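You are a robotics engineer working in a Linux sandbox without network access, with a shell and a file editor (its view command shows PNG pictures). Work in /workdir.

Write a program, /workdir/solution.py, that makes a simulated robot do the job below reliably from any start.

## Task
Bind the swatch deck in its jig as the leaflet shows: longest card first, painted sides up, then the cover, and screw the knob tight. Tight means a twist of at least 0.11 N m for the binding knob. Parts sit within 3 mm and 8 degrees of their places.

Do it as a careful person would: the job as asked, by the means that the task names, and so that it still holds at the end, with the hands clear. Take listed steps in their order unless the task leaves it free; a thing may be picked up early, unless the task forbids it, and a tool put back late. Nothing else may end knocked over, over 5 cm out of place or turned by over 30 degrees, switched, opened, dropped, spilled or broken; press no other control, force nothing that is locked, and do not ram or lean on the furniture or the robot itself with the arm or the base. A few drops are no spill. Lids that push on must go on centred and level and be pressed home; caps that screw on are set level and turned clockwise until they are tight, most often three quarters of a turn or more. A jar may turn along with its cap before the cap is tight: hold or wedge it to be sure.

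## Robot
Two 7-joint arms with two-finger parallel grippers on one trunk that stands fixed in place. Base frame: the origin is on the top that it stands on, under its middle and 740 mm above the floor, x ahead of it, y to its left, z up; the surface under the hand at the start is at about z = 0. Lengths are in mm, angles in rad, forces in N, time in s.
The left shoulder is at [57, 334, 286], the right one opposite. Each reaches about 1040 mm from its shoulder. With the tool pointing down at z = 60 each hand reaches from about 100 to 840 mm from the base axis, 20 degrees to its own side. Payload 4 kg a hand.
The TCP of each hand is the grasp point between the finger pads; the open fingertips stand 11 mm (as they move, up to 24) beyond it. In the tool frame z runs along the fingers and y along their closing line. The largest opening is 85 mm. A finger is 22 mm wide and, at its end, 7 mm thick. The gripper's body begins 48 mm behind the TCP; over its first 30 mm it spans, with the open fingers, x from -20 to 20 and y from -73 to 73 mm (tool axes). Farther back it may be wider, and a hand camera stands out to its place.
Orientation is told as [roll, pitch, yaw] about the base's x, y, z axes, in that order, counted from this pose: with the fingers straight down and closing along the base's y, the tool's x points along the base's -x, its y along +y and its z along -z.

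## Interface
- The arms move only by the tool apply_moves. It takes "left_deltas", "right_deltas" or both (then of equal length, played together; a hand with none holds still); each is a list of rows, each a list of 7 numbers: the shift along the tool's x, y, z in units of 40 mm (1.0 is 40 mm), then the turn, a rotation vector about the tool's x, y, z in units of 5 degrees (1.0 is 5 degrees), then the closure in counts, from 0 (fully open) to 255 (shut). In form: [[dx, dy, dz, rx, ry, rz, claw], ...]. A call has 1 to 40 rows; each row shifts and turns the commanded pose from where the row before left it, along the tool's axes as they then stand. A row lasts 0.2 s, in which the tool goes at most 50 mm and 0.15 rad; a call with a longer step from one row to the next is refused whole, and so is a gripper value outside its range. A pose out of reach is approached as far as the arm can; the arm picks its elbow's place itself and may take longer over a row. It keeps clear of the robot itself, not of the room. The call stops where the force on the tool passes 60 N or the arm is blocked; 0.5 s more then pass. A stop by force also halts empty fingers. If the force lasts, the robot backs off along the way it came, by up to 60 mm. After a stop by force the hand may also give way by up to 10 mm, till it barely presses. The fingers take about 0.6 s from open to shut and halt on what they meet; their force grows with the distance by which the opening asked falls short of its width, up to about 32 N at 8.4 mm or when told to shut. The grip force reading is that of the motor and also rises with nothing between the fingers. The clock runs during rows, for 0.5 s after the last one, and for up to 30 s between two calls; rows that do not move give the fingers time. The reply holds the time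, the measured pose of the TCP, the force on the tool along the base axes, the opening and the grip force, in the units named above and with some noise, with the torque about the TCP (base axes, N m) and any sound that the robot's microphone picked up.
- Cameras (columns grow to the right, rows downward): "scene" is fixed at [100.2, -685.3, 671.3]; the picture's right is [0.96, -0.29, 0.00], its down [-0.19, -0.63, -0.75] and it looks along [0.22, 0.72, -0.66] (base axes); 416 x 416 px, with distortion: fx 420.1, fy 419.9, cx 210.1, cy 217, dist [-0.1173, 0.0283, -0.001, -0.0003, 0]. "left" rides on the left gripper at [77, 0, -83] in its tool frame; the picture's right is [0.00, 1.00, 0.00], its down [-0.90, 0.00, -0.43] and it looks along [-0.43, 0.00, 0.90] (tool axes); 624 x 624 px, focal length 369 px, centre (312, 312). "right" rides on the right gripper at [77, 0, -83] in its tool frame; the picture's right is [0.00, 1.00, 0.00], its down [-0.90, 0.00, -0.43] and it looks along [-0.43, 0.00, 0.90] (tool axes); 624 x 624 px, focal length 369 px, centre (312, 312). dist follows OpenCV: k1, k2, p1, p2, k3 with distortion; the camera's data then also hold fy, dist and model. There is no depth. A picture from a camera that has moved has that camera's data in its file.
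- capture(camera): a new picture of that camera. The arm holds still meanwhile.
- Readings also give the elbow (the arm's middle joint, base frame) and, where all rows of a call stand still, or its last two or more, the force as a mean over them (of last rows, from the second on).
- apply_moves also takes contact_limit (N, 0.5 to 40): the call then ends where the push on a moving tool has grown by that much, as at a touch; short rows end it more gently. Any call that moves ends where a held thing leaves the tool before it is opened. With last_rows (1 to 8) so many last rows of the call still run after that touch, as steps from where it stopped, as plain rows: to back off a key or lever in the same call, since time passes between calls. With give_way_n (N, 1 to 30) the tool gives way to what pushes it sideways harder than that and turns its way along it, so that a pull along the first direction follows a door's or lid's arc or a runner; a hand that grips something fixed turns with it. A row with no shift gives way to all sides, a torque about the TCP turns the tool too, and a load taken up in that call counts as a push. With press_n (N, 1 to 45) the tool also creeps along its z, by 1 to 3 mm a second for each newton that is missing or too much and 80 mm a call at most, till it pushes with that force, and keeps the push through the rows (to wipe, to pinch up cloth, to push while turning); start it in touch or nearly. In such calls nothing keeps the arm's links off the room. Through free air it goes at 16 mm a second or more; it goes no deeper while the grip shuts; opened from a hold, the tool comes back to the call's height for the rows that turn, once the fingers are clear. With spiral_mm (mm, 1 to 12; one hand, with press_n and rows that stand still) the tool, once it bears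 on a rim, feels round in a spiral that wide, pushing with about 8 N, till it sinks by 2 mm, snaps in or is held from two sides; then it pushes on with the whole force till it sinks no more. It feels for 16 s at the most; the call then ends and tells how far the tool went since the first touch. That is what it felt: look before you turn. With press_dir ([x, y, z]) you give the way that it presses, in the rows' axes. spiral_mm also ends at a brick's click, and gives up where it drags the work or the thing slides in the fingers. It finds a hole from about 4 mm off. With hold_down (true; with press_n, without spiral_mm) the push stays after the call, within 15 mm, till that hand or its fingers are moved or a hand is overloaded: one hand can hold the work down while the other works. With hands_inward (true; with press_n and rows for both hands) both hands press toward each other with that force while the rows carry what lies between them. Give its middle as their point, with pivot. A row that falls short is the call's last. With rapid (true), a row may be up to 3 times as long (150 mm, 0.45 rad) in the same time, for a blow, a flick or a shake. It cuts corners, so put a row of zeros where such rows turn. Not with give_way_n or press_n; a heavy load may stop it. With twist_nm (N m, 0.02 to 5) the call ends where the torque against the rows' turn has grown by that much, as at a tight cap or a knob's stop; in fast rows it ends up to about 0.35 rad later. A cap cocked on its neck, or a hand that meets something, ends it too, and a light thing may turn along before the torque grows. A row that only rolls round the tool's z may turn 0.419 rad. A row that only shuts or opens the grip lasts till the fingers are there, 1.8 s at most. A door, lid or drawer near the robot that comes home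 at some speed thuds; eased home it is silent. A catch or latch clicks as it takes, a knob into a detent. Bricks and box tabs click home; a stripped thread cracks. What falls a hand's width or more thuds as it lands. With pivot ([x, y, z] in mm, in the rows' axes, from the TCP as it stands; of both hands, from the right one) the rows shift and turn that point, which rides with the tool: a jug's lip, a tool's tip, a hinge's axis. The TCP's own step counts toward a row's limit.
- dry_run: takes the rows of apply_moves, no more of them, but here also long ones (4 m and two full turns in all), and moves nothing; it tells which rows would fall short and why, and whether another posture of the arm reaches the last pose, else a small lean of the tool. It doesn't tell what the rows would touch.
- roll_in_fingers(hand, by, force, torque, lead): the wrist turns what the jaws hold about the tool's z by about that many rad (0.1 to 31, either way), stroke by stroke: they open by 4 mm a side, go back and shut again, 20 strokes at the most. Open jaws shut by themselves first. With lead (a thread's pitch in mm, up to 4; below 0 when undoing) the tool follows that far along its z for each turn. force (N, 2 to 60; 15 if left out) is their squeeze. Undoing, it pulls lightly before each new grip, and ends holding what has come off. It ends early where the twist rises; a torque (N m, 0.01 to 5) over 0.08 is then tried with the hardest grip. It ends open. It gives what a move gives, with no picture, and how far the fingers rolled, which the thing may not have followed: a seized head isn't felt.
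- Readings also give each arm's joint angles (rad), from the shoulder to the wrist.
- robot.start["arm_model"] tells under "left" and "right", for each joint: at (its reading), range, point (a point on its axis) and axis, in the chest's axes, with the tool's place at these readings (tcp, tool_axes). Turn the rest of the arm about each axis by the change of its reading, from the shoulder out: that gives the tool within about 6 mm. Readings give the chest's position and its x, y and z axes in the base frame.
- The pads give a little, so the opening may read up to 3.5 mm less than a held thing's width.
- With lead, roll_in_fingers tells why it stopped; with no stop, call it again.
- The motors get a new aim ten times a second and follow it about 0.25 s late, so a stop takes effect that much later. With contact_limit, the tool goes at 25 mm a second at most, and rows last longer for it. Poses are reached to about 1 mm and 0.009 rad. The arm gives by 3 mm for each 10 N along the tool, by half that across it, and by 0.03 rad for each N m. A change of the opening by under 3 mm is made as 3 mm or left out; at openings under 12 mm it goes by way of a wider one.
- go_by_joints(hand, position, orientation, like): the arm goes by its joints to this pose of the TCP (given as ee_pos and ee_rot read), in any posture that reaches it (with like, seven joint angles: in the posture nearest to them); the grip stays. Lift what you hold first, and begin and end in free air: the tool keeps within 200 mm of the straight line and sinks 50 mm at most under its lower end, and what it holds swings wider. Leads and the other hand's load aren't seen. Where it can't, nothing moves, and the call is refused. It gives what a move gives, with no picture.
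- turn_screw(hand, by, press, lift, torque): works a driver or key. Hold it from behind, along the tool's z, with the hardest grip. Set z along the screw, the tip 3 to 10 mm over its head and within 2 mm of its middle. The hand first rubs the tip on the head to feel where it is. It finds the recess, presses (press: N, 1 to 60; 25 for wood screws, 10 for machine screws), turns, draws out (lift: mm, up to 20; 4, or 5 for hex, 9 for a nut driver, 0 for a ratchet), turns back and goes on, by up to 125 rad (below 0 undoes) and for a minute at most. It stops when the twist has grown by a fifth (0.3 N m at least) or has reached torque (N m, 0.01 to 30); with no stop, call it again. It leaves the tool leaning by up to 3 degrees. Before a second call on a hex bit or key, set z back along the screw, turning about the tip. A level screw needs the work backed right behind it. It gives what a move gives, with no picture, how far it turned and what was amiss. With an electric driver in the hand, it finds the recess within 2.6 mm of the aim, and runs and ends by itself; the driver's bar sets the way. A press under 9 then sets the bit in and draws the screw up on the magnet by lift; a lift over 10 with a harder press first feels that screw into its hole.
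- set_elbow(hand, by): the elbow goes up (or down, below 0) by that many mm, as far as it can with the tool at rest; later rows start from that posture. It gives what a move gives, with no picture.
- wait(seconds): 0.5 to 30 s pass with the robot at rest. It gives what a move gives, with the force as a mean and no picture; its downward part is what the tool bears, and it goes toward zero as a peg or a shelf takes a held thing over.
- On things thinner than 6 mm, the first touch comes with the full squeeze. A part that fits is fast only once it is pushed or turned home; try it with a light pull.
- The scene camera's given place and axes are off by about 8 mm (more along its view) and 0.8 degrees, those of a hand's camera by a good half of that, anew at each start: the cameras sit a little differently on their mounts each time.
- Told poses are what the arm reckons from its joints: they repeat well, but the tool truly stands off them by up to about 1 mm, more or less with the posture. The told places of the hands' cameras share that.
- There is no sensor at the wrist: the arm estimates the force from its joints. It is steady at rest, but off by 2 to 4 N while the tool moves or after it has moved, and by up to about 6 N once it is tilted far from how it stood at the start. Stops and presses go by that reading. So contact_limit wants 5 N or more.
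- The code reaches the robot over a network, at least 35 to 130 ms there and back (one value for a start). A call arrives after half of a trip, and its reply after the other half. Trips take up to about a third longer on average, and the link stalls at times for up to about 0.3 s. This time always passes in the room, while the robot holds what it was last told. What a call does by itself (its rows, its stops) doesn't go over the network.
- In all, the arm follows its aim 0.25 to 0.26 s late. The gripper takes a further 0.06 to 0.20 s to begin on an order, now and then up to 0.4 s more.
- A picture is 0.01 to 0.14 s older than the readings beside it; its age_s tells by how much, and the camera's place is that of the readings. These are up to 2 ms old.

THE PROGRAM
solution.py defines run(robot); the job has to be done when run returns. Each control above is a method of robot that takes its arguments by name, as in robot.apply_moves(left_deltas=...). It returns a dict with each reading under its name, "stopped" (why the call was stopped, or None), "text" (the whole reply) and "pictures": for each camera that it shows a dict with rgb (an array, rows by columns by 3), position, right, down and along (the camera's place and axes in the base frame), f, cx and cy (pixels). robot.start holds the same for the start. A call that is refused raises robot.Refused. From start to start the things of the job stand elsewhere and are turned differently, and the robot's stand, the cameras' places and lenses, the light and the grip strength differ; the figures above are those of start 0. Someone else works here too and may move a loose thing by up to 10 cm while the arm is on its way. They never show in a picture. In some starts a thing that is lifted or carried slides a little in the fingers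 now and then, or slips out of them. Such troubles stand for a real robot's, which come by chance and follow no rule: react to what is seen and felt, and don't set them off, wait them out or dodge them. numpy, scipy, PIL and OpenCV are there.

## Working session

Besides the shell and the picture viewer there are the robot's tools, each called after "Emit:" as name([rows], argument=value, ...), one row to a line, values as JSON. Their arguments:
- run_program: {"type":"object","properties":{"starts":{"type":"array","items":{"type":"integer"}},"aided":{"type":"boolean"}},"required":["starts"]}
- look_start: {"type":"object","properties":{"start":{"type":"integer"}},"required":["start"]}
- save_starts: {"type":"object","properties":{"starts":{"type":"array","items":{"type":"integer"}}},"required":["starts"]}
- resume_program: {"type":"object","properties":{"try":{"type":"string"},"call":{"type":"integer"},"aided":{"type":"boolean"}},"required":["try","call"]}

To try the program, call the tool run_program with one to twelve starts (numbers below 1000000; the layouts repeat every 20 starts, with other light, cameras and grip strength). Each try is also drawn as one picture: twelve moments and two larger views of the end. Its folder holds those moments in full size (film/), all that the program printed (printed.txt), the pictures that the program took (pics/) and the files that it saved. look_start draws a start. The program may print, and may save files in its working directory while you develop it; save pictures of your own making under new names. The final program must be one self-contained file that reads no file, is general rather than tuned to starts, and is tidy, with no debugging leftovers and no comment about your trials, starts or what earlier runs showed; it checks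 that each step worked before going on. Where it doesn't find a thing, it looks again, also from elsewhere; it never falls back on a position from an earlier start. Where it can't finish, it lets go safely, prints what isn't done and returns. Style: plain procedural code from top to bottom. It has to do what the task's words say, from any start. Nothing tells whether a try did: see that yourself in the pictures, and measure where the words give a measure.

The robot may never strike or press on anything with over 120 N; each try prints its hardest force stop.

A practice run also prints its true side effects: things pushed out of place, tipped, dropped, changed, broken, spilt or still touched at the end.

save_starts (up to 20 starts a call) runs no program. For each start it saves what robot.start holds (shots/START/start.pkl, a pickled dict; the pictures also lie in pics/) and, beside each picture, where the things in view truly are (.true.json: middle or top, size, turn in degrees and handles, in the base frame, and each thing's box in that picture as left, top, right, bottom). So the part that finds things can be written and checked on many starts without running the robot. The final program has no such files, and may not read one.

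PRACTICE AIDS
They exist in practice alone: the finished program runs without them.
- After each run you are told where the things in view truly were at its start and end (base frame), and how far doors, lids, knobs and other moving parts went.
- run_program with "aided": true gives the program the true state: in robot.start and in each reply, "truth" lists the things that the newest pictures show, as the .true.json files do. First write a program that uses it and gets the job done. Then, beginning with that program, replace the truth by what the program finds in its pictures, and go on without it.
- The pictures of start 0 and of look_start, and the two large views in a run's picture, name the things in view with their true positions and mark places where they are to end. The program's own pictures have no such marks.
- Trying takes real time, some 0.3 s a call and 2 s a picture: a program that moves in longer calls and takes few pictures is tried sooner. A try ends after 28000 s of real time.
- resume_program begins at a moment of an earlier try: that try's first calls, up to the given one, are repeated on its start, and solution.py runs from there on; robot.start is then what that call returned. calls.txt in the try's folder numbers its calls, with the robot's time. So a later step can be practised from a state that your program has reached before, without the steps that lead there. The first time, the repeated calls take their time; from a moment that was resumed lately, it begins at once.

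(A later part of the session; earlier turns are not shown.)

```bash
cd /workdir && sed -n 1,420p main.py
```

```text
"""Bind the swatch deck with the right hand: cards from long to short, the cover, then the knob.

Lengths are in mm and angles in rad. A pose is a 4 x 4 matrix in the base frame. The frame of a
flat part has its origin in the middle of the hole on the printed face, x toward the head end and
z out of that face. The jig's frame has its origin under the post at z = 0, with the same x.
"""
import cv2
import numpy as np
from scipy import ndimage
from scipy.optimize import least_squares
from scipy.spatial.transform import Rotation

# The kit.
WIDTH = 36.0
HOLE_FROM_HEAD = 12.0
HOLE_RADIUS = 3.1
CARDS = [dict(name=f"{n} mm card", length=n, thick=2.0, tone="white") for n in range(170, 73, -8)]
COVER = dict(name="cover", length=64, thick=3.0, tone="navy")
BACK = dict(name="deck back", length=178, thick=3.0, tone="navy")
BOARD_Z, RISER_Z, BACK_Z, SHOULDER_Z, POST_Z = 6.0, 14.0, 21.0, 49.4, 56.0
POST_RADIUS = 2.5
LEAFLET_X = 90.0
KNOB_WIDTH, KNOB_HEIGHT, THREAD_PITCH = 22.0, 17.0, 0.8
GROOVE_RADIUS, RIM_RADIUS = 8.62, 10.9
TIGHT_NM = 0.18

# The robot.
FINGERS_DOWN = np.diag([-1.0, 1.0, -1.0, 1.0])
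CAMERA_IN_TOOL = np.array([[0, -0.9, -0.43, 77], [1, 0, 0, 0], [0, -0.43, 0.9, -83], [0, 0, 0, 1]])
CAMERA_LEAN = 0.44
TIP = 23.0
KNOB_GRASP = np.array([[-1, 0, 0, 0], [0, 1, 0, 0], [0, 0, -1, TIP - 12], [0, 0, 0, 1]])
HALF_FINGER = 11.0
LEANS = np.radians([0, 8, 14, 20, 28])
TRAVEL_Z = 95.0
MIDDLE_YAW = -1.45
WORK_POSTURE = [0.0, 0.33, -0.66, 1.45, 0.2, 1.43, 2.49]


class NotDone(Exception):
    """A step could not be finished."""


# DEV-BEGIN
import pickle, time
DEV = dict(log=None, pics=[], truth={})
np.set_printoptions(precision=2, suppress=True, linewidth=250)


def note(*a):
    if DEV["log"] is None:
        DEV["log"] = open("log.txt", "w")
    print(*a, file=DEV["log"], flush=True)


def mark(hand, bench, tag):
    note("=====", tag, "t", hand["reading"]["time"])
    DEV["tag"] = tag
    DEV.setdefault("states", {})[tag] = pickle.dumps((hand["mount"], bench, hand["reading"]["time"]))
    pickle.dump(DEV["states"], open("states.pkl", "wb"))


def fmt(T):
    return f"{T[:3, 3]} rpy {Rotation.from_matrix(T[:3, :3]).as_euler('xyz', degrees=True)}"


INJECT = 0.0
RNG = np.random.default_rng()


def inject(hand, part, target):
    name = part["name"] if part else "knob"
    if name in DEV.setdefault("dropped", set()) or RNG.random() >= INJECT or not holds(hand, WIDTH if part else KNOB_WIDTH):
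        return
    DEV["dropped"].add(name)
    rows = rows_through(hand["aim"], route(hand, target), hand["claw"], 40)
    k = int(RNG.integers(0, len(rows)))
    rows = rows[:k] + [r[:6] + [claw_for(46 if part else 32)] for r in rows[k:k + 1]]
    hand["robot"].apply_moves(right_deltas=rows)
    hand["robot"].wait(seconds=0.5)
    set_fingers(hand, 0)
    hand["aim"] = tool_pose(hand["reading"])
    note("DROP at", hand["aim"][:3, 3])


def truth(part):
    for t in DEV["truth"].values():
        if "size" in t and t["size"][1] == (part["length"] if part else 22):
            return f"TRUE {t['centre']} yaw {t.get('yaw')} tilt {t.get('tilt')} z {t.get('foot_top_z')}"
    return ""
# DEV-END


# Poses

def nudges(steps):
    """Poses from rows of shift and rotation vector."""
    steps = np.asarray(steps, float)
    poses = np.tile(np.eye(4), steps.shape[:-1] + (1, 1))
    poses[..., :3, :3] = Rotation.from_rotvec(steps[..., 3:]).as_matrix()
    poses[..., :3, 3] = steps[..., :3]
    return poses


def shift(x=0.0, y=0.0, z=0.0):
    return nudges([x, y, z, 0, 0, 0])


def turn(yaw=0.0, lean=0.0):
    return nudges([0, 0, 0, 0, 0, yaw]) @ nudges([0, 0, 0, 0, lean, 0])


def carry(poses, points):
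    return points @ np.swapaxes(poses[..., :3, :3], -1, -2) + poses[..., None, :3, 3]


def yaw_of(pose, near=0.0):
    """The heading of a pose, from its y axis, within half a turn of a given one."""
    return (np.arctan2(-pose[0, 1], pose[1, 1]) - near + np.pi) % (2 * np.pi) + near - np.pi


def place_of(pose):
    return shift(*pose[:3, 3])


def middle_of(part):
    return shift(HOLE_FROM_HEAD - part["length"] / 2)


def tilt_of(pose):
    return np.arccos(np.clip(pose[2, 2], -1, 1))


def apart(a, b):
    return np.linalg.norm(a[:2, 3] - b[:2, 3])


def grid(*axes):
    return np.stack(np.meshgrid(*axes, indexing="ij"), axis=-1).reshape(-1, len(axes))


# Pictures

def make_view(picture, mount):
    """A picture with its camera's corrected pose, and the tones in which the parts stand out."""
    told = shift(*picture["position"])
    axes = np.column_stack([picture[key] for key in ("right", "down", "along")])
    told[:3, :3] = Rotation.from_matrix(axes).as_matrix()
    rgb = cv2.GaussianBlur(np.asarray(picture["rgb"], np.float32), (0, 0), 0.6)
    red, blue = rgb[..., 0], rgb[..., 2]
    lines = 1 - ((rgb + 30) / (cv2.morphologyEx(rgb, cv2.MORPH_CLOSE, ring(0, 3)) + 30)).min(axis=2)
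    return dict(told=told, pose=told @ mount, f=picture["f"],
                centre=np.array([picture["cx"], picture["cy"]]) - 0.5,
                rgb=rgb, white=rgb.min(axis=2), grey=rgb.mean(axis=2), lines=lines,
                navy=200 * (blue - red) / (blue + red + 20))


def project(view, points):
    local = (points - view["pose"][:3, 3]) @ view["pose"][:3, :3]
    return view["centre"] + view["f"] * local[..., :2] / np.maximum(local[..., 2:], 1)


def on_plane(view, pixel, z):
    ray = view["pose"][:3, :3] @ np.append((pixel - view["centre"]) / view["f"], 1)
    eye = view["pose"][:3, 3]
    return eye + ray * (z - eye[2]) / ray[2]


def sample(view, tone, points):
    """The picture's values at a table of points in space."""
    pixels = project(view, points).astype(np.float32)
    return cv2.remap(view[tone], pixels, None, cv2.INTER_LINEAR, borderMode=cv2.BORDER_REPLICATE)


def top_view(view, tone, z, yaw=0.0, pitch=1):
    """The plane at height z at one pixel for `pitch` millimetres, its points, and which of them are in view."""
    x, y = np.mgrid[-300:300:pitch, -300:300:pitch]
    points = carry(shift(*on_plane(view, view["centre"] - [0, 60], z)) @ turn(yaw), np.stack([x, y, 0 * x], axis=-1))
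    seen = (np.abs(project(view, points) - view["centre"]) < view["centre"] - 2).all(axis=-1)
    return sample(view, tone, points), points, seen


def ring(inner, outer):
    n = int(outer)
    radius = np.hypot(*np.mgrid[-n:n + 1, -n:n + 1])
    return ((radius >= inner) & (radius <= outer)).astype(np.uint8)


def spokes(count):
    angles = np.linspace(0, 2 * np.pi, count, endpoint=False)
    return np.column_stack([np.cos(angles), np.sin(angles), 0 * angles])


def peaks(score, points, least, count):
    """The points at the highest local peaks of a score."""
    top = (score == cv2.dilate(score, ring(0, 8))) & (score > least)
    return points[top][np.argsort(-score[top])][:count]


def fit_disc(view, tone, centre, radius, reach):
    """Centre and radius of a dark level disc, and the share of its rim that agrees."""
    ways = spokes(48)
    terms = np.column_stack([ways[:, :2], np.ones(len(ways))])
    radii = radius + np.linspace(-reach, reach, 61)
    for _ in range(3):
        profiles = sample(view, tone, centre + ways[:, None] * radii[:, None])
        slopes = ndimage.gaussian_filter1d(profiles, 3, axis=1, order=1, mode="nearest")
        rim = radii[slopes.argmax(axis=1)]
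        weights = np.ones(len(rim))
        for _ in range(8):
            answer = np.linalg.lstsq(terms * weights[:, None], rim * weights, rcond=None)[0]
            weights = 1 / np.hypot(1, (terms @ answer - rim) / (0.05 * radius))
        centre = centre + [answer[0], answer[1], 0]
    return centre, answer[2], np.mean(weights > 0.5)


def find_holes(view, tone, z):
    flat, points, seen = top_view(view, tone, z)
    depth = cv2.erode(cv2.blur(flat, (3, 3)), ring(5.5, 7)) - cv2.blur(flat, (3, 3))
    discs = [fit_disc(view, tone, point, HOLE_RADIUS, 2.0) for point in peaks(depth * seen, points, 15, 30)]
    return [centre for centre, radius, share in discs if share > 0.5 and 2.0 < radius < 3.8]


def fit_mount(views):
    """How the camera sits off its told pose: the cards' holes must agree between all views."""
    z = RISER_Z + 1.5
    sightings = [(view, project(view, hole)) for view in views for hole in find_holes(view, "white", z)]
    if len(sightings) < 15:
        return None

    def spots(step):
        mount = nudges(step)
        return np.array([on_plane(dict(view, pose=view["told"] @ mount), pixel, z)[:2] for view, pixel in sightings])

    def scatter(step):
        found = spots(step)
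        return np.concatenate([(found - mean @ found).ravel(), step / [50, 50, 50, 0.1, 0.1, 0.1]])

    step = np.zeros(6)
    for gap in (25, 4, 1.5):
        found = spots(step)
        same = np.linalg.norm(found[:, None] - found, axis=-1) < gap
        mean = same / same.sum(axis=1, keepdims=True)
        step = least_squares(scatter, step, x_scale=[1, 1, 1, 0.003, 0.003, 0.003], loss="soft_l1", f_scale=0.3).x
    note("mount", step[:3], step[3:] * 1000, "rms", scatter(step)[:-6].std().round(2), "n", np.sum(same.sum(axis=1) > 2))  # DEV
    return nudges(step) if np.sum(same.sum(axis=1) > 2) >= 15 else None


def outline(part):
    """Points round a part's face (two sides, head, tail, hole) and their outward normals."""
    tail = HOLE_FROM_HEAD - part["length"]
    along, across = np.linspace(tail + 2, HOLE_FROM_HEAD - 2, 30), np.linspace(2 - WIDTH / 2, WIDTH / 2 - 2, 16)
    rows = np.array([(x, side * WIDTH / 2, 0, 0, side, 0) for side in (-1, 1) for x in along]
                    + [(x, y, 0, np.sign(x), 0, 0) for x in (HOLE_FROM_HEAD, tail) for y in across]
                    + [(*HOLE_RADIUS * way, *-way) for way in spokes(12)])
    return rows[:, :3], rows[:, 3:]


def contrasts(view, part, poses):
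    """How clearly each of the outline's five stretches shows at each pose, from -1 to 1."""
    points, normals = outline(part)
    inside = sample(view, part["tone"], carry(poses, points - 0.8 * normals))
    outside = sample(view, part["tone"], carry(poses, points + 1.5 * normals))
    stretches = np.split(np.tanh((inside - outside) / 20), [30, 60, 76, 92], axis=1)
    return np.column_stack([stretch.mean(axis=1) for stretch in stretches])


def best_pose(view, part, poses):
    stretches = contrasts(view, part, poses)
    scores = 0.6 * stretches.mean(axis=1) + 0.4 * stretches[:, :4].min(axis=1)
    return poses[scores.argmax()], scores.max()


def search_pose(view, part, pose, spread):
    """The best match near a pose, by trials about the part's middle that close in round by round."""
    random = np.random.default_rng(0)
    middle = middle_of(part)
    for shrink in (1.0, 0.6, 0.3, 0.15):
        steps = np.vstack([np.zeros(6), random.normal(size=(1500, 6)) * spread * shrink])
        pose, score = best_pose(view, part, pose @ middle @ nudges(steps) @ np.linalg.inv(middle))
    return pose, score


def rim_pixels(view, part, pose, reach):
    """For each outline point, the pixel of the first clear edge going outward, and whether there is one."""
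    points, normals = outline(part)
    offsets = np.arange(-reach - 0.6, reach + 0.65, 0.1)
    probes = points[:, None] + normals[:, None] * offsets[:, None]
    on_hole = np.linalg.norm(points, axis=1, keepdims=True) < 2 * HOLE_RADIUS
    smear = (np.cross([0, 0, 1], normals) * np.where(on_hole, 0.2, 0.8))[:, None]
    tone = "white" if part["tone"] == "white" else "grey"
    profiles = np.mean([sample(view, tone, carry(pose, probes + k * smear)) for k in (-1, 0, 1)], axis=0)
    slopes = -10 * ndimage.gaussian_filter1d(profiles, 2, axis=1, order=1)[:, 6:-6]
    if part["tone"] == "navy":
        # A dark part is darker than what lies behind it, but lighter than its own side wall.
        sight = carry(np.linalg.inv(pose), view["pose"][None, :3, 3]) - points
        slopes[np.sum(sight * normals, axis=1) < 0.25 * sight[:, 2]] *= -1
    inner = slopes[:, 1:-1]
    clear = inner > np.maximum(8, 0.4 * slopes.max(axis=1, keepdims=True))
    edges = clear & (inner > slopes[:, :-2]) & (inner >= slopes[:, 2:])
    rim = points + normals * offsets[7 + edges.argmax(axis=1), None]
    return project(view, carry(pose, rim)), edges.any(axis=1)


def fit_outline(view, part, pose, spread, pads_at=np.inf):
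    """The pose that fits the edges best, and the share of them that agree. The pads hide some."""
    points, normals = outline(part)
    shown = (np.abs(points[:, 0] - pads_at) > HALF_FINGER + 2) | (normals[:, 1] == 0)

    def misfit(step):
        gaps = np.sum((project(view, carry(pose @ nudges(step), points)) - pixels) * across, axis=1)
        return np.concatenate([gaps[found & shown], 0.5 * step / spread])

    step = np.zeros(6)
    for reach in (2.6, 1.5, 1.0):
        now = pose @ nudges(step)
        pixels, found = rim_pixels(view, part, now, reach)
        along = project(view, carry(now, points + np.cross([0, 0, 1], normals))) - project(view, carry(now, points))
        across = along[:, ::-1] * [1, -1] / np.linalg.norm(along, axis=1, keepdims=True)
        step = least_squares(misfit, step, x_scale=spread, loss="cauchy", f_scale=0.6).x
    return pose @ nudges(step), np.sum(np.abs(misfit(step)[:-6]) < 0.8) / shown.sum()


def find_flat_parts(view, parts):
    """Part, pose and score of all that lie level on risers, told apart by their length."""
    found = []
    for tone, thick in {(part["tone"], part["thick"]) for part in parts}:
        for hole in find_holes(view, tone, RISER_Z + thick):
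            poses = shift(*hole) @ nudges(grid([0], [0], [0], [0], [0], np.radians(np.arange(0, 360, 1.5))))
            rough = poses[contrasts(view, dict(COVER, tone=tone), poses)[:, :3].mean(axis=1).argmax()]
            near = [-0.6, 0, 0.6]
            poses = rough @ nudges(grid(near, near, [0], [0], [0], np.radians(np.arange(-2.4, 2.5, 0.4))))
            fits = [(part, *best_pose(view, part, poses)) for part in parts if part["tone"] == tone]
            found.append(max(fits, key=lambda fit: fit[2]))
    return [fit for fit in found if fit[2] > 0.75]


def face_points(part):
    x, y = np.mgrid[HOLE_FROM_HEAD - part["length"] + 1:HOLE_FROM_HEAD:2, 1 - WIDTH / 2:WIDTH / 2:2]
    return np.stack([x, y, 0 * x], axis=-1)


def face_at(view, part, pose):
    """The colours where the part's face would be at this pose."""
    return sample(view, "rgb", carry(pose, face_points(part)))


def find_face(views, part):
    """The level pose, at any heading and height, that looks most like the part's face."""
    best, best_match = None, -1
    for view in views:
        for z, yaw in grid([12, 30, 48], np.radians(np.arange(0, 360, 6))):
            flat, points, _ = top_view(view, "rgb", z, yaw, pitch=2)
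            _, match, _, (column, row) = cv2.minMaxLoc(cv2.matchTemplate(flat, part["face"], cv2.TM_CCORR_NORMED))
            if match > best_match:
                best, best_match = shift(*points[row, column]) @ turn(yaw) @ shift(*-face_points(part)[0, 0]), match
    return best


def fit_face(views, part, pose):
    """The pose near this one at which the face matches all views best, and the share of it that agrees."""
    def moved(step):
        return pose @ middle_of(part) @ nudges((step - 1) * [10, 10, 15, 0.3, 0.2, 0.2]) @ np.linalg.inv(middle_of(part))

    def misfit(step):
        faces = [cv2.GaussianBlur(face_at(view, part, moved(step)), (0, 0), blur) for view in views]
        return np.concatenate([(face * wanted.mean() / face.mean() - wanted).ravel() for face in faces] + [30 * (step - 1)])

    step = np.ones(6)
    for blur in (2, 1, 0.5):
        wanted = cv2.GaussianBlur(part["face"], (0, 0), blur)
        step = least_squares(misfit, step, diff_step=0.02, loss="cauchy", f_scale=15, max_nfev=25).x
    return moved(step), np.mean(np.abs(misfit(step)[:-6]).reshape(-1, 3).max(axis=1) < 30)


def find_back(view):
    """The pose of the empty deck back: a navy strip of its size, with the post near one end."""
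    flat, points, seen = top_view(view, "navy", BACK_Z)
    for level in (10, 0, 20, -10, 30):
        labels, count = ndimage.label(ndimage.binary_opening((flat > level) & seen, iterations=2))
        for label in np.flatnonzero(np.bincount(labels.ravel())[1:] > 4000) + 1:
            middle, size, angle = cv2.minAreaRect(points[labels == label][:, :2].astype(np.float32))
            if abs(max(size) - BACK["length"]) < 14 and abs(min(size) - WIDTH) < 7:
                yaw = np.radians(angle + 90 * (size[0] < size[1]))
                ends = [shift(*middle, BACK_Z) @ turn(yaw + half) @ shift(max(size) / 2 - HOLE_FROM_HEAD)
                        for half in (0, np.pi)]
                return min(ends, key=lambda end: sample(view, "navy", end[:3, 3] + 2 * spokes(8)[None]).min())
    return None


def find_discs(view, z):
    """Likely places of the knob's top near this height: plain discs of its size."""
    flat, points, seen = top_view(view, "rgb", z)
    steps = []
    for way in spokes(24)[:, :2]:
        inner, rim, outer = (np.roll(flat, np.round((RIM_RADIUS + out) * way).astype(int), axis=(0, 1))
                             for out in (-6, -1.4, 1.6))
        steps.append(np.abs(outer - rim).sum(axis=2) - np.abs(rim - inner).sum(axis=2))
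    return peaks(np.tanh(np.sort(steps, axis=0)[2:12] / 40).mean(axis=0) * seen, points, 0.2, 30)


def fit_knob_top(view, pose, spread):
    """The pose of the knob's top that fits its groove and its rim best, and the share of them that agrees."""
    ways = spokes(60)
    circles = ways * np.array([GROOVE_RADIUS, RIM_RADIUS])[:, None, None]

    def misfit(step):
        gaps = np.sum((project(view, carry(pose @ nudges(step), circles)) - pixels) * across, axis=-1)
        return np.concatenate([(gaps * [[1], [0.4]])[found], 0.5 * step / spread])

    step = np.zeros(6)
    for reach in (1.5, 1.0, 0.8):
        probes = carry(pose @ nudges(step), circles[:, :, None] + ways[:, None] * np.linspace(-reach, reach, 41)[:, None])
        groove = ndimage.gaussian_filter1d(sample(view, "lines", probes[0]), 2, axis=1)
        slopes = ndimage.gaussian_filter1d(sample(view, "rgb", probes[1]), 2, axis=1, order=1, mode="nearest")
        signs = np.array([20 * groove, 0.8 * np.abs(slopes).sum(axis=2) / reach])
        pixels = project(view, np.take_along_axis(probes, signs.argmax(axis=2)[..., None, None], axis=2)[:, :, 0])
        found = signs.max(axis=2) > 1
        across = project(view, probes[:, :, -1]) - project(view, probes[:, :, 0])
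        across /= np.linalg.norm(across, axis=-1, keepdims=True)
```

```bash
cd /workdir && sed -n 420,760p main.py
```

```text
        across /= np.linalg.norm(across, axis=-1, keepdims=True)
        step = least_squares(misfit, step, x_scale=spread, loss="cauchy", f_scale=0.4).x
    return pose @ nudges(step), np.sum(np.abs(misfit(step)[:-6]) < 0.5) / found.size


def find_knob_top(view, z, play, wanted, least):
    """The pose of the knob's top near this height at a wanted spot, tilted by about `play`, or None."""
    best, best_share = None, least
    for spot in filter(wanted, find_discs(view, z)):
        pose, share = fit_knob_top(view, shift(*spot), np.array([3, 3, 3, play, play, 0.01]))
        marks = sample(view, "lines", carry(pose, spokes(16)[:, None] * np.linspace(1, 6.5, 4)[:, None])).mean()
        if share > 0.5: note("disc", fmt(pose), "share %.2f marks %.3f" % (share, marks), truth(None))  # DEV
        if share > best_share and marks < 0.045 and abs(pose[2, 3] - z) < 10:
            best, best_share = pose, share
    return best


# The hand

def tool_pose(reading, side="right"):
    pose = shift(*reading[side + "_ee_pos"])
    pose[:3, :3] = Rotation.from_euler("xyz", reading[side + "_ee_rot"]).as_matrix()
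    return pose @ FINGERS_DOWN


def rows_through(start, poses, claw, step):
    rows = []
    for end in poses:
        spin = Rotation.from_matrix(start[:3, :3].T @ end[:3, :3]).as_rotvec()
        way = start[:3, :3].T @ (end[:3, 3] - start[:3, 3])
        count = int(np.ceil(max(np.linalg.norm(way) / step, np.linalg.norm(spin) / 0.13, 1)))
        for i in range(count):
            part_way = Rotation.from_rotvec(-spin * i / count).apply(way) / count
            rows.append([*map(float, part_way / 40), *map(float, np.degrees(spin) / count / 5), claw])
        start = end
    return rows


def move(hand, *poses, step=40, **limits):
    """Goes through the poses and tells whether the tool got to the last one."""
    rows = rows_through(hand["aim"], poses, hand["claw"], step)
    for first in range(0, len(rows), 40):
        hand["reading"] = hand["robot"].apply_moves(right_deltas=rows[first:first + 40], **limits)
        if hand["reading"]["stopped"]:
            break
    tool = tool_pose(hand["reading"])
    error = np.linalg.inv(poses[-1]) @ tool
    error = np.concatenate([error[:3, 3], Rotation.from_matrix(error[:3, :3]).as_rotvec()])
    there = not hand["reading"]["stopped"] and np.linalg.norm(error[:3]) < 4 and np.linalg.norm(error[3:]) < 0.04
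    # Rows count from the commanded pose, which no reading tells: follow it, corrected a little each time.
    hand["aim"] = poses[-1] @ nudges(0.2 * error) if there else tool
    if not there: note("   MOVE", fmt(poses[-1] @ FINGERS_DOWN), "err", error[:3], error[3:] * 1000, hand["reading"]["right_wrist_force"], hand["reading"]["stopped"])  # DEV
    return there


def lower(hand, pose, step=3):
    """Goes straight down to a pose, and stops at a touch."""
    return move(hand, pose, step=step, contact_limit=8)


def route(hand, pose):
    """The way to a pose: up to travelling height, across with the wrist turning within its range, down."""
    start, end = (shift(z=max(0, TRAVEL_Z - p[2, 3])) @ p for p in (hand["aim"], pose))
    swing = yaw_of(end, MIDDLE_YAW) - yaw_of(start, MIDDLE_YAW + hand["reading"]["right_joint angles"][6])
    way = [start]
    if abs(swing) > 2:
        way.append(place_of((start + end) / 2) @ turn(swing / 2) @ np.linalg.inv(place_of(start)) @ start)
    return way + [end, pose]


def reachable(hand, *poses):
    rows = rows_through(hand["aim"], poses, hand["claw"], 150)
    return len(rows) <= 40 and "fall short" not in hand["robot"].dry_run(right_deltas=rows)["text"]


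def travel(hand, pose):
    return move(hand, *route(hand, pose))


def rise(hand):
    return move(hand, shift(z=max(0, TRAVEL_Z - hand["aim"][2, 3])) @ hand["aim"])


def claw_for(opening):
    return 255 * max(0, 1 - opening / 85)


def set_fingers(hand, opening):
    hand["claw"] = claw_for(opening)
    hand["reading"] = hand["robot"].apply_moves(right_deltas=[[0, 0, 0, 0, 0, 0, hand["claw"]]])


def holds(hand, width):
    return abs(hand["reading"]["right_gripper_width"] - width) < 3


def lay_down(hand, pose):
    """Lowers what the hand holds to a pose of the tool, or till it touches, and lets go."""
    if travel(hand, shift(z=20) @ pose):
        lower(hand, pose)
    set_fingers(hand, hand["reading"]["right_gripper_width"] + 10)
    rise(hand)


def look(hand):
    hand["reading"] = hand["robot"].wait(seconds=0.5)
    reply = hand["robot"].capture(camera="right")  # DEV
    DEV["truth"].update({t["name"]: t for t in reply.get("truth", [])})  # DEV
    DEV["pics"].append(dict(cam="right", tag=DEV.get("tag"), pic={k: v for k, v in reply["pictures"]["right"].items() if k != "rgb"}, mount=hand["mount"], tool=tool_pose(hand["reading"]), truth=dict(DEV["truth"])))  # DEV
    pickle.dump(DEV["pics"], open("log.pkl", "wb")); note("  pic", len(DEV["pics"]) - 1, "t", hand["reading"]["time"])  # DEV
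    return make_view(reply["pictures"]["right"], hand["mount"])  # DEV
    return make_view(hand["robot"].capture(camera="right")["pictures"]["right"], hand["mount"])


def look_from(hand, eye, lean=CAMERA_LEAN):
    """A picture with the camera at this pose's place; at the usual lean it looks straight down."""
    camera = (CAMERA_IN_TOOL @ hand["mount"])[:3, 3]
    travel(hand, eye @ turn(lean=lean) @ FINGERS_DOWN @ shift(*-camera))
    return look(hand)


# Getting ready

def make_room(hand):
    """Parks the left hand, and brings the right arm into a posture that reaches the whole board."""
    robot = hand["robot"]
    parked = shift(400, 450, 320) @ FINGERS_DOWN
    robot.apply_moves(left_deltas=rows_through(tool_pose(robot.start, "left"), [parked], 0, 40))
    reading = robot.go_by_joints(hand="right", position=[374, -40, 272], orientation=[0, CAMERA_LEAN, 0],
                                 like=WORK_POSTURE)
    hand.update(reading=reading, aim=tool_pose(reading))


def note_parts(parts, views):
    """Notes, for each part that is seen for the first time, its riser, its place on it and its face."""
    sightings = [(*fit, view) for view in views for fit in find_flat_parts(view, parts)]
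    for part, pose, _, view in sorted(sightings, key=lambda sighting: -sighting[2]):
        if part["riser"] is None:
            part.update(riser=pose, place=pose, face=face_at(view, part, pose))


def survey(hand, parts):
    """Finds the jig and the parts, and calibrates the camera on the cards; gives the state of the bench."""
    for x, y in ((340, -40), (340, 80), (340, -180), (280, -40)):
        overview = look_from(hand, shift(x, y, 380))
        back = find_back(overview)
        if back is not None:
            break
    else:
        raise NotDone("the deck back was not found")
    jig = shift(z=-BACK_Z) @ back
    views = [look_from(hand, jig @ shift(10, y, 306)) for y in (-150, 110)]
    for x in (-50, -20, -80):
        for yaw in (0, -np.pi / 2, -np.pi):
            travel(hand, jig @ shift(x, 0, 166) @ turn(yaw) @ FINGERS_DOWN)
            views.append(look(hand))
        mount = fit_mount(views)
        if mount is not None:
            break
    else:
        raise NotDone("too few cards were seen to calibrate the camera")
    hand["mount"] = mount
    for view in [overview] + views:
        view["pose"] = view["told"] @ mount
    back = find_back(overview)
    if back is not None:
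        jig = shift(z=-BACK_Z) @ back
    note("jig rough", fmt(jig))  # DEV
    back, score = search_pose(views[-3], BACK, jig @ shift(z=BACK_Z), np.array([2, 2, 0, 0, 0, 0.015]))
    note("jig fine", fmt(back), score, truth(BACK))  # DEV
    note_parts(parts, [overview] + views[:2])
    note("jig", fmt(back), "found", sum(part["riser"] is not None for part in parts))  # DEV
    return dict(jig=shift(z=-BACK_Z) @ back, parts=parts, top=BACK_Z, top_part=BACK)


def measure_post(hand, bench):
    """Sets the jig's origin on the post, as seen from straight above with the tool upright."""
    for height in (100, 100, 120, 90):
        view = look_from(hand, bench["jig"] @ shift(z=POST_Z + height), lean=0)
        guess = (bench["jig"] @ shift(z=POST_Z - 1))[:3, 3]
        centre, radius, share = fit_disc(view, bench["top_part"]["tone"], guess, POST_RADIUS + 0.5, 2.4)
        note("post", centre, "r %.2f share %.2f" % (radius, share), "eye", view["pose"][:3, 3])  # DEV
        if share > 0.6 and 1.9 < radius < 3.4:
            bench["jig"][:2, 3] = centre[:2]
            if apart(view["pose"], bench["jig"]) < 2.5:
                return
    raise NotDone("the post was not found")


def clearance(bench, tool, opening):
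    """The least gap between the fingers at this pose and the board or what is on it. They may just touch tops."""
    points = carry(tool, np.array([(x * half, side * (opening / 2 + y * thick), TIP - up)
                                   for up, half, thick in ((0, 11, 7), (6, 11, 8), (12, 11, 9), (25, 11, 13), (40, 14, 25))
                                   for x in (-1, -0.5, 0, 0.5, 1) for y in (0, 0.5, 1) for side in (-1, 1)]))
    boxes = [(bench["jig"], *box) for box in ((-212, 75, 310, BOARD_Z), (-30, 20, 26, BACK_Z),
                                              (-175, 13, 20, bench["top"]), (-23, -17, 24, POST_Z))]
    for part in bench["parts"]:
        tail = HOLE_FROM_HEAD - part["length"]
        if part["riser"] is not None:
            boxes.append((part["riser"], tail + 8, HOLE_FROM_HEAD - 8, 8, RISER_Z))
        if part["place"] is not None:
            boxes.append((part["place"], tail, HOLE_FROM_HEAD, WIDTH / 2, RISER_Z + part["thick"]))
    gaps = []
    for pose, rear, front, half, top in boxes:
        x, y, _ = carry(np.linalg.inv(pose), points).T
        gaps.append(np.max([rear - x, x - front, np.abs(y) - half, points[:, 2] + 2 - top], axis=0).min())
    return min(gaps)


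# Cards and cover

def finger_pose(lean):
    """The leaning tool's pose over the middle of its fingertips, with their lowest corners at z = 0."""
    return shift(z=HALF_FINGER * np.sin(lean)) @ turn(lean=lean) @ FINGERS_DOWN @ shift(z=-TIP)


def grasp_on(part, lean, depth):
    """The tool's pose in the part's frame for a grip by the long edges: at the middle, but clear of the jig's pins."""
    return shift(-max(part["length"] / 2 - HOLE_FROM_HEAD, 38 + 6 * np.tan(lean)), 0, -depth) @ finger_pose(lean)


def plan_grasp(hand, bench, part, place):
    """The best grasp that the arm reaches and that leaves the fingers room, or None.

    A part with no space under it can only be pinched with the corners of leaning fingertips."""
    for depth, leans in ((10 - part["thick"], LEANS), (5.5, LEANS), (part["thick"] + 1.5, LEANS[3:])):
        for aside in np.array([0, -1, 1, -2, 2, -3, 3]) * 600 / part["length"]:
            for lean in leans:
                grasp = shift(aside) @ grasp_on(part, lean, depth)
                free = min(clearance(bench, place @ grasp, opening) for opening in (WIDTH, WIDTH + 7)) > 0
                if free and reachable(hand, *route(hand, place @ grasp)):
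                    note("grasp depth %.1f aside %.1f lean %.0f" % (depth, aside, np.degrees(lean)))  # DEV
                    return grasp
    return None


def see_lying(view, part, place):
    """The exact pose of a part that is expected to lie level near this place, or None."""
    rough, score = search_pose(view, part, place, np.array([1.5, 1.5, 0, 0, 0, 0.02]))
    pose, share = fit_outline(view, part, rough, np.array([2, 2, 0.05, 0.001, 0.001, 0.03]))
    note("lying", fmt(pose), "score %.2f share %.2f" % (score, share), truth(part))  # DEV
    return pose if score > 0.6 and share > 0.5 else None


def pads_along(held):
    """Where along the held part the pads are."""
    return (np.linalg.inv(held) @ shift(z=TIP - 7))[0, 3]


def see_held(hand, part, held):
    """The pose of the held part in the tool's frame, or None if it isn't there."""
    view = look(hand)
    if not holds(hand, WIDTH):
        note("NOT HELD", hand["reading"]["right_gripper_width"], truth(part))  # DEV
        return None
    tool = tool_pose(hand["reading"])
    best, best_share = None, 0.5
    for slack in (0.2, 1, 3):
        rough, score = search_pose(view, part, tool @ held, np.array([1.5 * slack, 0.6, 2.5 * slack, 0.02, 0.06 * slack, 0.005]))
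        pose, share = fit_outline(view, part, rough, np.array([2, 2, 2, 0.05, 0.05, 0.03]), pads_along(held))
        note("held", slack, fmt(pose), "change", fmt(np.linalg.inv(tool @ held) @ pose), "score %.2f share %.2f" % (score, share), truth(part))  # DEV
        if score > 0.6 and share > best_share:
            best, best_share = np.linalg.inv(tool) @ pose, share
            if share > 0.65:
                break
    return best


def look_for(hand, bench, part):
    """Looks over the board until the part is found, and measures from two sides how it lies."""
    hand["claw"] = 0
    for spots in ([(10, -150), (10, 110)], [(-70, -250), (-70, 0), (-70, 200)], [(10, -250), (10, -20), (10, 200)]):
        views = [look_from(hand, bench["jig"] @ shift(x, y, 306)) for x, y in spots]
        if part["face"] is None:
            note_parts(bench["parts"], views)
        if part["face"] is not None:
            rough = find_face(views, part)
            x, y, _ = (np.linalg.inv(bench["jig"]) @ rough @ middle_of(part))[:3, 3]
            views = [look_from(hand, bench["jig"] @ shift(min(x + 25, 10), y + side, 210)) for side in (-50, 50)]
            pose, share = fit_face(views, part, rough)
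            note("LOST found", fmt(rough @ middle_of(part)), "->", fmt(pose @ middle_of(part) @ shift(z=-part["thick"] / 2)), "share %.2f" % share, truth(part))  # DEV
            if share > 0.7:
                return pose
    raise NotDone(f"the {part['name']} was not found")


def push_onto_riser(hand, bench, part, place):
    """Pushes a part that leans on a riser up onto it, with one finger against its low edge."""
    low = -np.sign(place[2, 1])
    middle = place @ middle_of(part)
    edge = shift(*(middle @ shift(y=low * WIDTH / 2))[:2, 3], BOARD_Z) @ turn(yaw_of(place))
    risers = [other["riser"] for other in bench["parts"] if other["riser"] is not None]
    across = min(((np.linalg.inv(riser) @ middle)[1, 3] for riser in risers), key=abs)
    starts = [edge @ shift(aside, -24.5 * low, -2.5) @ finger_pose(lean) for aside in (0, -10, 10) for lean in LEANS]
    starts = (start for start in starts if clearance(bench, shift(z=3) @ start, 55) > 0)
    start = next((start for start in starts if reachable(hand, *route(hand, start))), None)
    note("SHOVE across %.1f" % across, "tilt %.1f" % np.degrees(tilt_of(place)), start is not None)  # DEV
    if start is None or abs(place[2, 1]) < 0.1 or abs(across) > 35:
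        return
    hand["claw"] = claw_for(55)
    if travel(hand, shift(z=25) @ start):
        lower(hand, start)
        note("touch", fmt(hand["aim"]), "wanted %.1f" % start[2, 3], hand["reading"]["right_wrist_force"], hand["reading"]["right_ee_pos"])  # DEV
        move(hand, shift(*-low * (abs(across) + 3.5) * edge[:3, 1]) @ hand["aim"], step=3, contact_limit=10)
        note("pushed", fmt(hand["aim"]), hand["reading"]["right_wrist_force"])  # DEV
        move(hand, shift(*low * 2 * edge[:3, 1]) @ shift(z=3) @ hand["aim"])
    rise(hand)


def pick_part(hand, bench, part):
    """Takes a part by its long edges; gives its pose in the tool's frame, or None."""
    on_riser = part["place"] is not None
    place = part["place"] if on_riser else look_for(hand, bench, part)
    part["place"] = None
    grasp = plan_grasp(hand, bench, part, place)
    if grasp is None:
        push_onto_riser(hand, bench, part, place)
        return None
    hand["claw"] = claw_for(50)
    travel(hand, shift(z=60) @ place @ grasp)
    if on_riser:
        place = see_lying(look(hand), part, place)
    hand["claw"] = claw_for(WIDTH + 7)
    if place is None or not move(hand, shift(z=50) @ place @ grasp, shift(z=18) @ place @ grasp):
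        return None
    lower(hand, place @ grasp, step=4)
    held = np.linalg.inv(tool_pose(hand["reading"])) @ place
    if held[2, 3] < np.linalg.inv(grasp)[2, 3] + 3.5:
        set_fingers(hand, 0)
        note("grip", hand["reading"]["right_gripper_width"], hand["reading"]["right_grasp_force"], "short by %.1f" % (held[2, 3] - np.linalg.inv(grasp)[2, 3]))  # DEV
        if holds(hand, WIDTH):
            hand["gripped_at"] = hand["aim"]
            rise(hand)
            return held
        move(hand, shift(z=5) @ hand["aim"])
    rise(hand)
    return None


def over_post(bench, part, held, z):
    """The tool's pose that has the held part level on the post's axis, its underside at z."""
```

```bash
cd /workdir && sed -n 760,1030p main.py
```

```text
    """The tool's pose that has the held part level on the post's axis, its underside at z."""
    return bench["jig"] @ shift(z=z + part["thick"]) @ np.linalg.inv(held)


def overhang(part, held):
    """How far the fingertips reach below the underside of the held part."""
    corners = np.array([(x, y, TIP) for x in (-HALF_FINGER, HALF_FINGER) for y in (-WIDTH / 2, WIDTH / 2)])
    return -carry(np.linalg.inv(held), corners)[:, 2].min() - part["thick"]


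def thread_part(hand, bench, part, held):
    """Lowers the held part over the post and lets it go. If it stays in the hand, gives its pose there."""
    for _ in range(3):
        travel(hand, over_post(bench, part, held, POST_Z + 16))
        seen = see_held(hand, part, held)
        if seen is None:
            return held if holds(hand, WIDTH) else None
        held = seen
        if not -0.15 < np.arcsin(held[0, 2]) < 0.55 or pads_along(held) > -35:
            return held
        lowest = bench["top"] + max(overhang(part, held) + 0.3, 1)
        if not move(hand, over_post(bench, part, held, POST_Z + 12), over_post(bench, part, held, POST_Z + 4)):
            continue
        lower(hand, over_post(bench, part, held, max(POST_Z - 5, lowest)), step=2)
        seen = see_held(hand, part, held)
        if seen is None:
            return held if holds(hand, WIDTH) else None
        held = seen
        hole = tool_pose(hand["reading"]) @ held
        note("hole - post", (np.linalg.inv(bench["jig"]) @ hole)[:3, 3], "force", hand["reading"]["right_wrist_force"], "lowest %.1f" % lowest)  # DEV
        if hole[2, 3] - part["thick"] < POST_Z - 1.5 and apart(hole, bench["jig"]) < 2:
            for _ in range(2):
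                rest = (hand["aim"] @ held)[2, 3] - part["thick"] - bench["top"] - max(overhang(part, held) + 0.3, 1)
                if rest < 1 or lower(hand, shift(z=-rest) @ hand["aim"], step=4):
                    break
            set_fingers(hand, 42)
            return None
        note("MISS")  # DEV
    return held


def put_back(hand, part, held):
    """Lays the held part on its riser again, for a fresh grip."""
    note("PUT BACK")  # DEV
    above = max(0.5, overhang(part, held) + BOARD_Z + 1 - RISER_Z)
    lay_down(hand, part["riser"] @ shift(z=above) @ np.linalg.inv(held))
    part["place"] = part["riser"]


def rests_at(hand, bench, part):
    """The height at which the part sits on the post: on the stack, or on the post's shoulder. Else None."""
    near = np.linspace(-1.2, 1.2, 5)
    play = nudges(grid(near, near, [0], [0], [0], np.radians(np.arange(-4, 4.1, 0.4))))
    hand["claw"] = claw_for(50)
    for back, height in ((0, 60), (-20, 90)):
        travel(hand, bench["jig"] @ shift(back, 0, bench["top"] + height) @ grasp_on(part, 0, 8))
        view = look(hand)
        scores = {}
        for z in (bench["top"], SHOULDER_Z):
            slope = np.arcsin((z - bench["top"]) / (part["length"] - HOLE_FROM_HEAD))
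            scores[z] = best_pose(view, part, bench["jig"] @ shift(z=z + part["thick"]) @ play @ turn(lean=-slope))[1]
        note("stacked", scores, truth(part))  # DEV
        if max(scores.values()) > 0.68:
            return max(scores, key=scores.get)
    return None


def press_down(hand, bench, part):
    """Works a part off the post's shoulder and down onto the stack, with the shut fingertips."""
    note("PRESS")  # DEV
    shoulder = bench["jig"] @ shift(-18, 0, SHOULDER_Z + part["thick"] + TIP) @ FINGERS_DOWN
    hand["claw"] = claw_for(0)
    if travel(hand, shift(z=10) @ shoulder) and move(hand, shift(z=2) @ shoulder):
        reading = hand["robot"].apply_moves(right_deltas=[[0, 0, 0, 0, 0, 0, hand["claw"]]] * 3, press_n=8, spiral_mm=2)
        hand.update(reading=reading, aim=tool_pose(reading))
        note("pressed", fmt(hand["aim"]), reading["stopped"], reading["text"][:600])  # DEV
    rise(hand)


def lies_on_stack(hand, bench, part):
    """Whether the part is on the post and, pushed down if need be, flat on the stack."""
    for _ in range(4):
        height = rests_at(hand, bench, part)
        if height is None:
            return False
        if height == bench["top"]:
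            bench.update(top=bench["top"] + part["thick"], top_part=part)
            return True
        press_down(hand, bench, part)
    return False


def stack_part(hand, bench, part):
    mark(hand, bench, part["name"])  # DEV
    for _ in range(8):
        held = pick_part(hand, bench, part)
        if held is None:
            continue
        inject(hand, part, over_post(bench, part, held, POST_Z + 16))  # DEV
        held = thread_part(hand, bench, part, held)
        if held is not None:
            put_back(hand, part, held)
            measure_post(hand, bench)
            continue
        set_fingers(hand, 42)
        rise(hand)
        if lies_on_stack(hand, bench, part):
            return
    raise NotDone(f"the {part['name']} is not on the post")


def square_deck(hand, bench):
    """Lines all the cards up with the jig by closing the fingers on the sides of the stack."""
    note("===== square"); DEV["tag"] = "square"  # DEV
    squeeze = bench["jig"] @ shift(-44, 0, BACK_Z - 1.5 + TIP) @ FINGERS_DOWN
    hand["claw"] = claw_for(54)
    if travel(hand, shift(z=40) @ squeeze) and lower(hand, squeeze, step=5):
        set_fingers(hand, WIDTH - 4)
        note("squeeze", hand["reading"]["right_gripper_width"], hand["reading"]["right_grasp_force"], hand["reading"]["right_wrist_force"])  # DEV
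        set_fingers(hand, 50)
    rise(hand)


# The knob

def on_open_board(view, bench, spot):
    """Whether a spot lies short of the leaflet, and the line of sight to it misses the deck."""
    sight = np.array([on_plane(view, project(view, spot), z) for z in (spot[2], POST_Z)])
    x, y, _ = carry(np.linalg.inv(bench["jig"]), sight).T
    return x[0] < LEAFLET_X and not np.any((np.abs(x + 78) < 100) & (np.abs(y) < 27))


def find_knob(hand, bench):
    hand["claw"] = 0
    for x, y, yaw in ((0, 0, 0), (40, 40, -90), (10, -80, 0), (10, 80, 0), (-90, -60, 0), (-90, 60, 0), (40, -80, -90),
                      (-50, -220, 0), (-50, 200, 0)):
        view = look_from(hand, bench["jig"] @ shift(x, y, 230) @ turn(np.radians(yaw)))
        place = find_knob_top(view, BOARD_Z + KNOB_HEIGHT, 0.002, lambda spot: on_open_board(view, bench, spot), 0.7)
        if place is not None:
            return place_of(place)
    raise NotDone("the knob was not found")


def see_knob(hand, place, play=0.002):
    """The pose of the knob's top, if a new picture shows it near this place."""
    return find_knob_top(look(hand), place[2, 3], play, lambda spot: apart(shift(*spot), place) < 10, 0.55)


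def pick_knob(hand, bench, place):
    """Takes the knob by its knurl from above; tells whether it is in the hand."""
    grasps = [turn(yaw) @ KNOB_GRASP for yaw in np.radians([0, -15, 15, -30, 30, -45, 45, -60, 60, -75, -90, -105])]
    grasp = max(grasps, key=lambda grasp: min(clearance(bench, place @ grasp, 34), 5))
    hand["claw"] = claw_for(60)
    travel(hand, shift(z=60) @ place @ grasp)
    place = see_knob(hand, place)
    if place is None:
        return False
    grasp = place_of(place) @ grasp
    note("knob grasp", fmt(grasp @ FINGERS_DOWN), "clearance", clearance(bench, grasp, 34))  # DEV
    set_fingers(hand, 34)
    if move(hand, shift(z=50) @ grasp):
        lower(hand, grasp, step=5)
        if hand["aim"][2, 3] < grasp[2, 3] + 3:
            set_fingers(hand, 0)
            hand["gripped_at"] = hand["aim"]
            note("grip", hand["reading"]["right_gripper_width"])  # DEV
            if not holds(hand, KNOB_WIDTH):
                set_fingers(hand, 34)
    rise(hand)
    return holds(hand, KNOB_WIDTH)


def roll(hand, turns):
    """Rolls the knob in the fingers; gives the turns made and whether the twist rose to tight."""
    reading = hand["robot"].roll_in_fingers(hand="right", by=2 * np.pi * turns, force=25, torque=TIGHT_NM,
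                                            lead=THREAD_PITCH * np.sign(turns))
    hand.update(reading=reading, aim=tool_pose(reading), claw=claw_for(reading["right_gripper_width"]))
    note("roll", reading["fingers rolled"], reading["strokes"], reading["stopped"], fmt(hand["aim"] @ FINGERS_DOWN), reading["right_wrist_force"], reading["right_gripper_width"])  # DEV
    return abs(reading["fingers rolled"]) / (2 * np.pi), "torque asked for" in (reading["stopped"] or "")


def seat_knob(hand, bench):
    """Sets the held knob on the post, if it sits straight and centred in the fingers."""
    seat = bench["jig"] @ shift(z=POST_Z + KNOB_HEIGHT)
    travel(hand, shift(z=14) @ seat @ KNOB_GRASP)
    top = see_knob(hand, shift(z=14) @ seat, play=0.1)
    if top is None or not holds(hand, KNOB_WIDTH):
        return False
    held = np.linalg.inv(tool_pose(hand["reading"])) @ top
    note("knob held", fmt(KNOB_GRASP @ held))  # DEV
    if abs(held[0, 3]) > 2.2 or tilt_of(top) > 0.1:
        return False
    seat = seat @ KNOB_GRASP @ shift(-held[0, 3] / 2, 0, KNOB_GRASP[2, 3] - held[2, 3])
    move(hand, shift(z=6) @ seat)
    touched = not move(hand, shift(z=-7) @ seat, step=1.5, contact_limit=6)
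    note("seat", hand["aim"][2, 3] - seat[2, 3], touched)  # DEV
    return touched and holds(hand, KNOB_WIDTH)


def screw_knob(hand):
    """Turns the knob until it is tight, and tells whether it is. One that binds early is taken off again."""
    turned, tight = 0, False
    while not tight and turned < 12:
        made, tight = roll(hand, 2)
        turned += max(made, 0.1)
    if tight and turned > 3:
        return roll(hand, 0.5)[1] or roll(hand, 0.5)[1]
    note("UNDO")  # DEV
    roll(hand, -min(turned + 1, 4.5))
    return False


def knob_is_home(hand, bench):
    """Whether a picture shows the knob on the post and down on the cover."""
    home = bench["jig"] @ shift(z=bench["top"] + KNOB_HEIGHT)
    for yaw in (0, -1.0, 1.0):
        travel(hand, shift(z=50) @ home @ turn(yaw) @ KNOB_GRASP)
        top = see_knob(hand, home)
        if top is not None and abs(top[2, 3] - home[2, 3]) < 2.2:
            return True
    return False


def fit_knob(hand, bench):
    mark(hand, bench, "knob")  # DEV
    for _ in range(6):
        if not pick_knob(hand, bench, find_knob(hand, bench)):
            continue
        inject(hand, None, bench["jig"] @ shift(z=POST_Z + KNOB_HEIGHT + 14) @ KNOB_GRASP)  # DEV
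        tight = seat_knob(hand, bench) and screw_knob(hand)
        if not tight and holds(hand, KNOB_WIDTH):
            lay_down(hand, hand["gripped_at"])
            measure_post(hand, bench)
            continue
        set_fingers(hand, 60)
        move(hand, shift(z=40) @ hand["aim"])
        if tight and knob_is_home(hand, bench):
            return
    raise NotDone("the knob could not be screwed on")


def bind_deck(hand, left_to_do):
    """Does the steps in their order, and strikes each off the list."""
    parts = [dict(part, riser=None, place=None, face=None) for part in CARDS + [COVER]]
    bench = survey(hand, parts)
    measure_post(hand, bench)
    for part in parts:
        stack_part(hand, bench, part)
        left_to_do.remove(part["name"])
    square_deck(hand, bench)
    measure_post(hand, bench)
    fit_knob(hand, bench)
    left_to_do.remove("knob")
    square_deck(hand, bench)
    look_from(hand, bench["jig"] @ shift(-40, 0, 220))  # DEV


def run(robot):
    hand = dict(robot=robot, reading=robot.start, aim=tool_pose(robot.start), claw=0, mount=np.eye(4), gripped_at=None)
    left_to_do = [part["name"] for part in CARDS + [COVER]] + ["knob"]
    try:
        make_room(hand)
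        bind_deck(hand, left_to_do)
        print("The deck is bound and the knob is tight.")
    except (NotDone, robot.Refused) as trouble:
        print(f"Not done: {trouble}. Not fitted: {', '.join(left_to_do) or 'nothing'}.")
        if hand["claw"] == claw_for(0) and hand["gripped_at"] is not None and not holds(hand, 0):
            lay_down(hand, hand["gripped_at"])
    move(hand, shift(z=max(0, 200 - hand["aim"][2, 3])) @ hand["aim"])
```

Emit:
resume_program(try="030_start38", call=22, aided=true)

```text
start 38: the program ran to its end; ended at 400 s after 344 calls; force stops 0; side effects: none; picture: runs/032_start38/film.png
truly, at the start (base frame, mm): umber swatch card middle [354.0, 27.0, 15.0], turned -90.0 degrees; sienna swatch card middle [254.0, -207.0, 15.0], turned -90.0 degrees; sap swatch card middle [362.0, -339.0, 15.0], turned -90.0 degrees; leaf swatch card middle [366.0, 159.0, 15.0], turned -90.0 degrees; viridian swatch card middle [370.0, -141.0, 15.0], turned -90.0 degrees; cerulean swatch card middle [374.0, -273.0, 15.0], turned -90.0 degrees; ultramarine swatch card middle [234.0, 93.0, 15.0], turned -90.0 degrees; violet swatch card middle [382.0, 93.0, 15.0], turned -90.0 degrees; rose swatch card middle [226.0, -273.0, 15.0], turned -90.0 degrees; alizarin swatch card middle [222.0, -141.0, 15.0], turned -90.0 degrees; burnt orange swatch card middle [218.0, 159.0, 15.0], turned -90.0 degrees; gold swatch card middle [214.0, -339.0, 15.0], turned -90.0 degrees; lemon swatch card middle [402.0, -207.0, 15.0], turned -90.0 degrees; deck cover middle [207.0, 27.0, 16.0], turned -90.0 degrees; binding knob middle [420.0, -76.0, 15.0], turned -13.0 degrees; swatch leaflet middle [577.0, -43.0, 133.0], turned -91.0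 degrees
truly, at the end (base frame, mm): umber swatch card middle [302.0, -57.0, 23.0], turned -90.0 degrees; sienna swatch card middle [307.0, -58.0, 25.0], turned -89.0 degrees; sap swatch card middle [311.0, -56.0, 27.0], turned -91.0 degrees; leaf swatch card middle [313.0, -57.0, 29.0], turned -90.0 degrees; viridian swatch card middle [318.0, -56.0, 31.0], turned -91.0 degrees; cerulean swatch card middle [322.0, -57.0, 32.0], turned -91.0 degrees; ultramarine swatch card middle [326.0, -57.0, 34.0], turned -91.0 degrees; violet swatch card middle [329.0, -57.0, 36.0], turned -92.0 degrees; rose swatch card middle [333.0, -57.0, 38.0], turned -91.0 degrees; alizarin swatch card middle [337.0, -57.0, 40.0], turned -91.0 degrees; burnt orange swatch card middle [342.0, -58.0, 42.0], turned -90.0 degrees; gold swatch card middle [346.0, -58.0, 44.0], turned -89.0 degrees; lemon swatch card middle [350.0, -57.0, 46.0], turned -91.0 degrees; deck cover middle [355.0, -57.0, 48.0], turned -91.0 degrees; binding knob middle [420.0, -76.0, 15.0], turned -13.0 degrees; swatch leaflet middle [577.0, -43.0, 133.0], turned -91.0 degrees
170 mm card dir 184 21.0 TRUE [298.0, -57.0, 37.0] yaw -90.0 ti
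162 mm card dir 342 23.0 TRUE [298.0, -57.0, 37.0] yaw -90.0 ti
154 mm card dir 52 25.0 TRUE [299.0, -57.0, 37.0] yaw -90.0 ti
146 mm card dir 341 27.0 TRUE [299.0, -57.0, 37.0] yaw -90.0 ti
138 mm card dir 112 29.0 TRUE [299.0, -57.0, 37.0] yaw -90.0 ti
130 mm card dir 152 31.0 TRUE [299.0, -57.0, 37.0] yaw -90.0 ti
122 mm card dir 298 33.0 TRUE [299.0, -57.0, 37.0] yaw -90.0 ti
114 mm card dir 147 35.0 TRUE [299.0, -57.0, 37.0] yaw -90.0 ti
106 mm card dir 198 37.0 TRUE [298.0, -57.0, 37.0] yaw -90.0 ti
98 mm card dir 10 49.4 A 39.0 TRUE [299.0, -57.0, 37.0] yaw -90.0 ti
90 mm card dir 271 49.4 A 41.0 TRUE [298.0, -57.0, 37.0] yaw -90.0 ti
82 mm card dir 194 43.0 TRUE [298.0, -57.0, 37.0] yaw -90.0 ti
74 mm card dir 119 45.0 TRUE [298.0, -57.0, 37.0] yaw -90.0 ti
cover dir 284 47.0 TRUE [298.0, -57.0, 37.0] yaw -90.0 ti
```

```bash
cd /workdir && cat mktest.py && cat build.py && cat hungcall.py && python3 hungcall.py 030_start39; python3 hungcall.py 030_start41; python3 hungcall.py 030_start42
```

```text
"""mktest.py RUN TAG snippetfile : solution.py = main.py + snippet, with hand/bench as they were at TAG; prints call number"""
import sys,pickle,base64,os,re,numpy as np
run,tag,snip=sys.argv[1:4]
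import main as M
if os.path.exists(f'runs/{run}/states.pkl'):
    blob=pickle.load(open(f'runs/{run}/states.pkl','rb'))[tag]
else:
    S=[s for s in pickle.load(open('stacked.pkl','rb')) if s[0].endswith(run) and s[1]['tag']==tag][0]
    blob=pickle.dumps((S[1]['mount'],dict(jig=S[2],places={},risers={},top=21+2*S[3],top_part=M.CARDS[0]),0))
t=pickle.loads(blob)[2]
calls=[l.split() for l in open(f'runs/{run}/calls.txt') if l[0].isdigit()]
print('call',[c[0] for c in calls if float(c[1])<=t+0.06][-1:] )
s=open('main.py').read()+f'''

import base64
def run(robot):
    mount, bench, _ = pickle.loads(base64.b64decode({base64.b64encode(blob)!r}))
    reading = robot.wait(seconds=0.5)
    hand = dict(robot=robot, reading=reading, aim=tool_pose(reading), claw=max(0,claw_for(reading["right_gripper_width"])), mount=mount)
    PARTS = CARDS + [COVER]
    part = ([p for p in PARTS if p["name"] == {tag!r}] + [None])[0]
'''+''.join('    '+l for l in open(snip))
compile(s,'s','exec'); open('solution.py','w').write(s)
import sys,re
s=open('main.py').read()
if sys.argv[1]=='final':
    s=re.sub(r'(?s)# DEV-BEGIN.*?# DEV-END\n+','',s)
    s=''.join(l for l in s.splitlines(True) if not l.rstrip().endswith('# DEV'))
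elif len(sys.argv)>2: s=s.replace('INJECT = 0.0','INJECT = '+sys.argv[2])
compile(s,'solution.py','exec'); open('solution.py','w').write(s); print(len(s.splitlines()),'lines')
import sys
r=sys.argv[1]; t=0
for l in open(f'runs/{r}/log.txt'):
    if l.startswith('  pic'): t=float(l.split()[-1])
    if l.startswith('PRESS'): break
calls=[l.split() for l in open(f'runs/{r}/calls.txt') if l[0].isdigit()]
print(r,[c[0] for c in calls if float(c[1])<=t+0.06][-1:])
030_start39 ['313']
030_start41 ['334']
030_start42 ['274']
```

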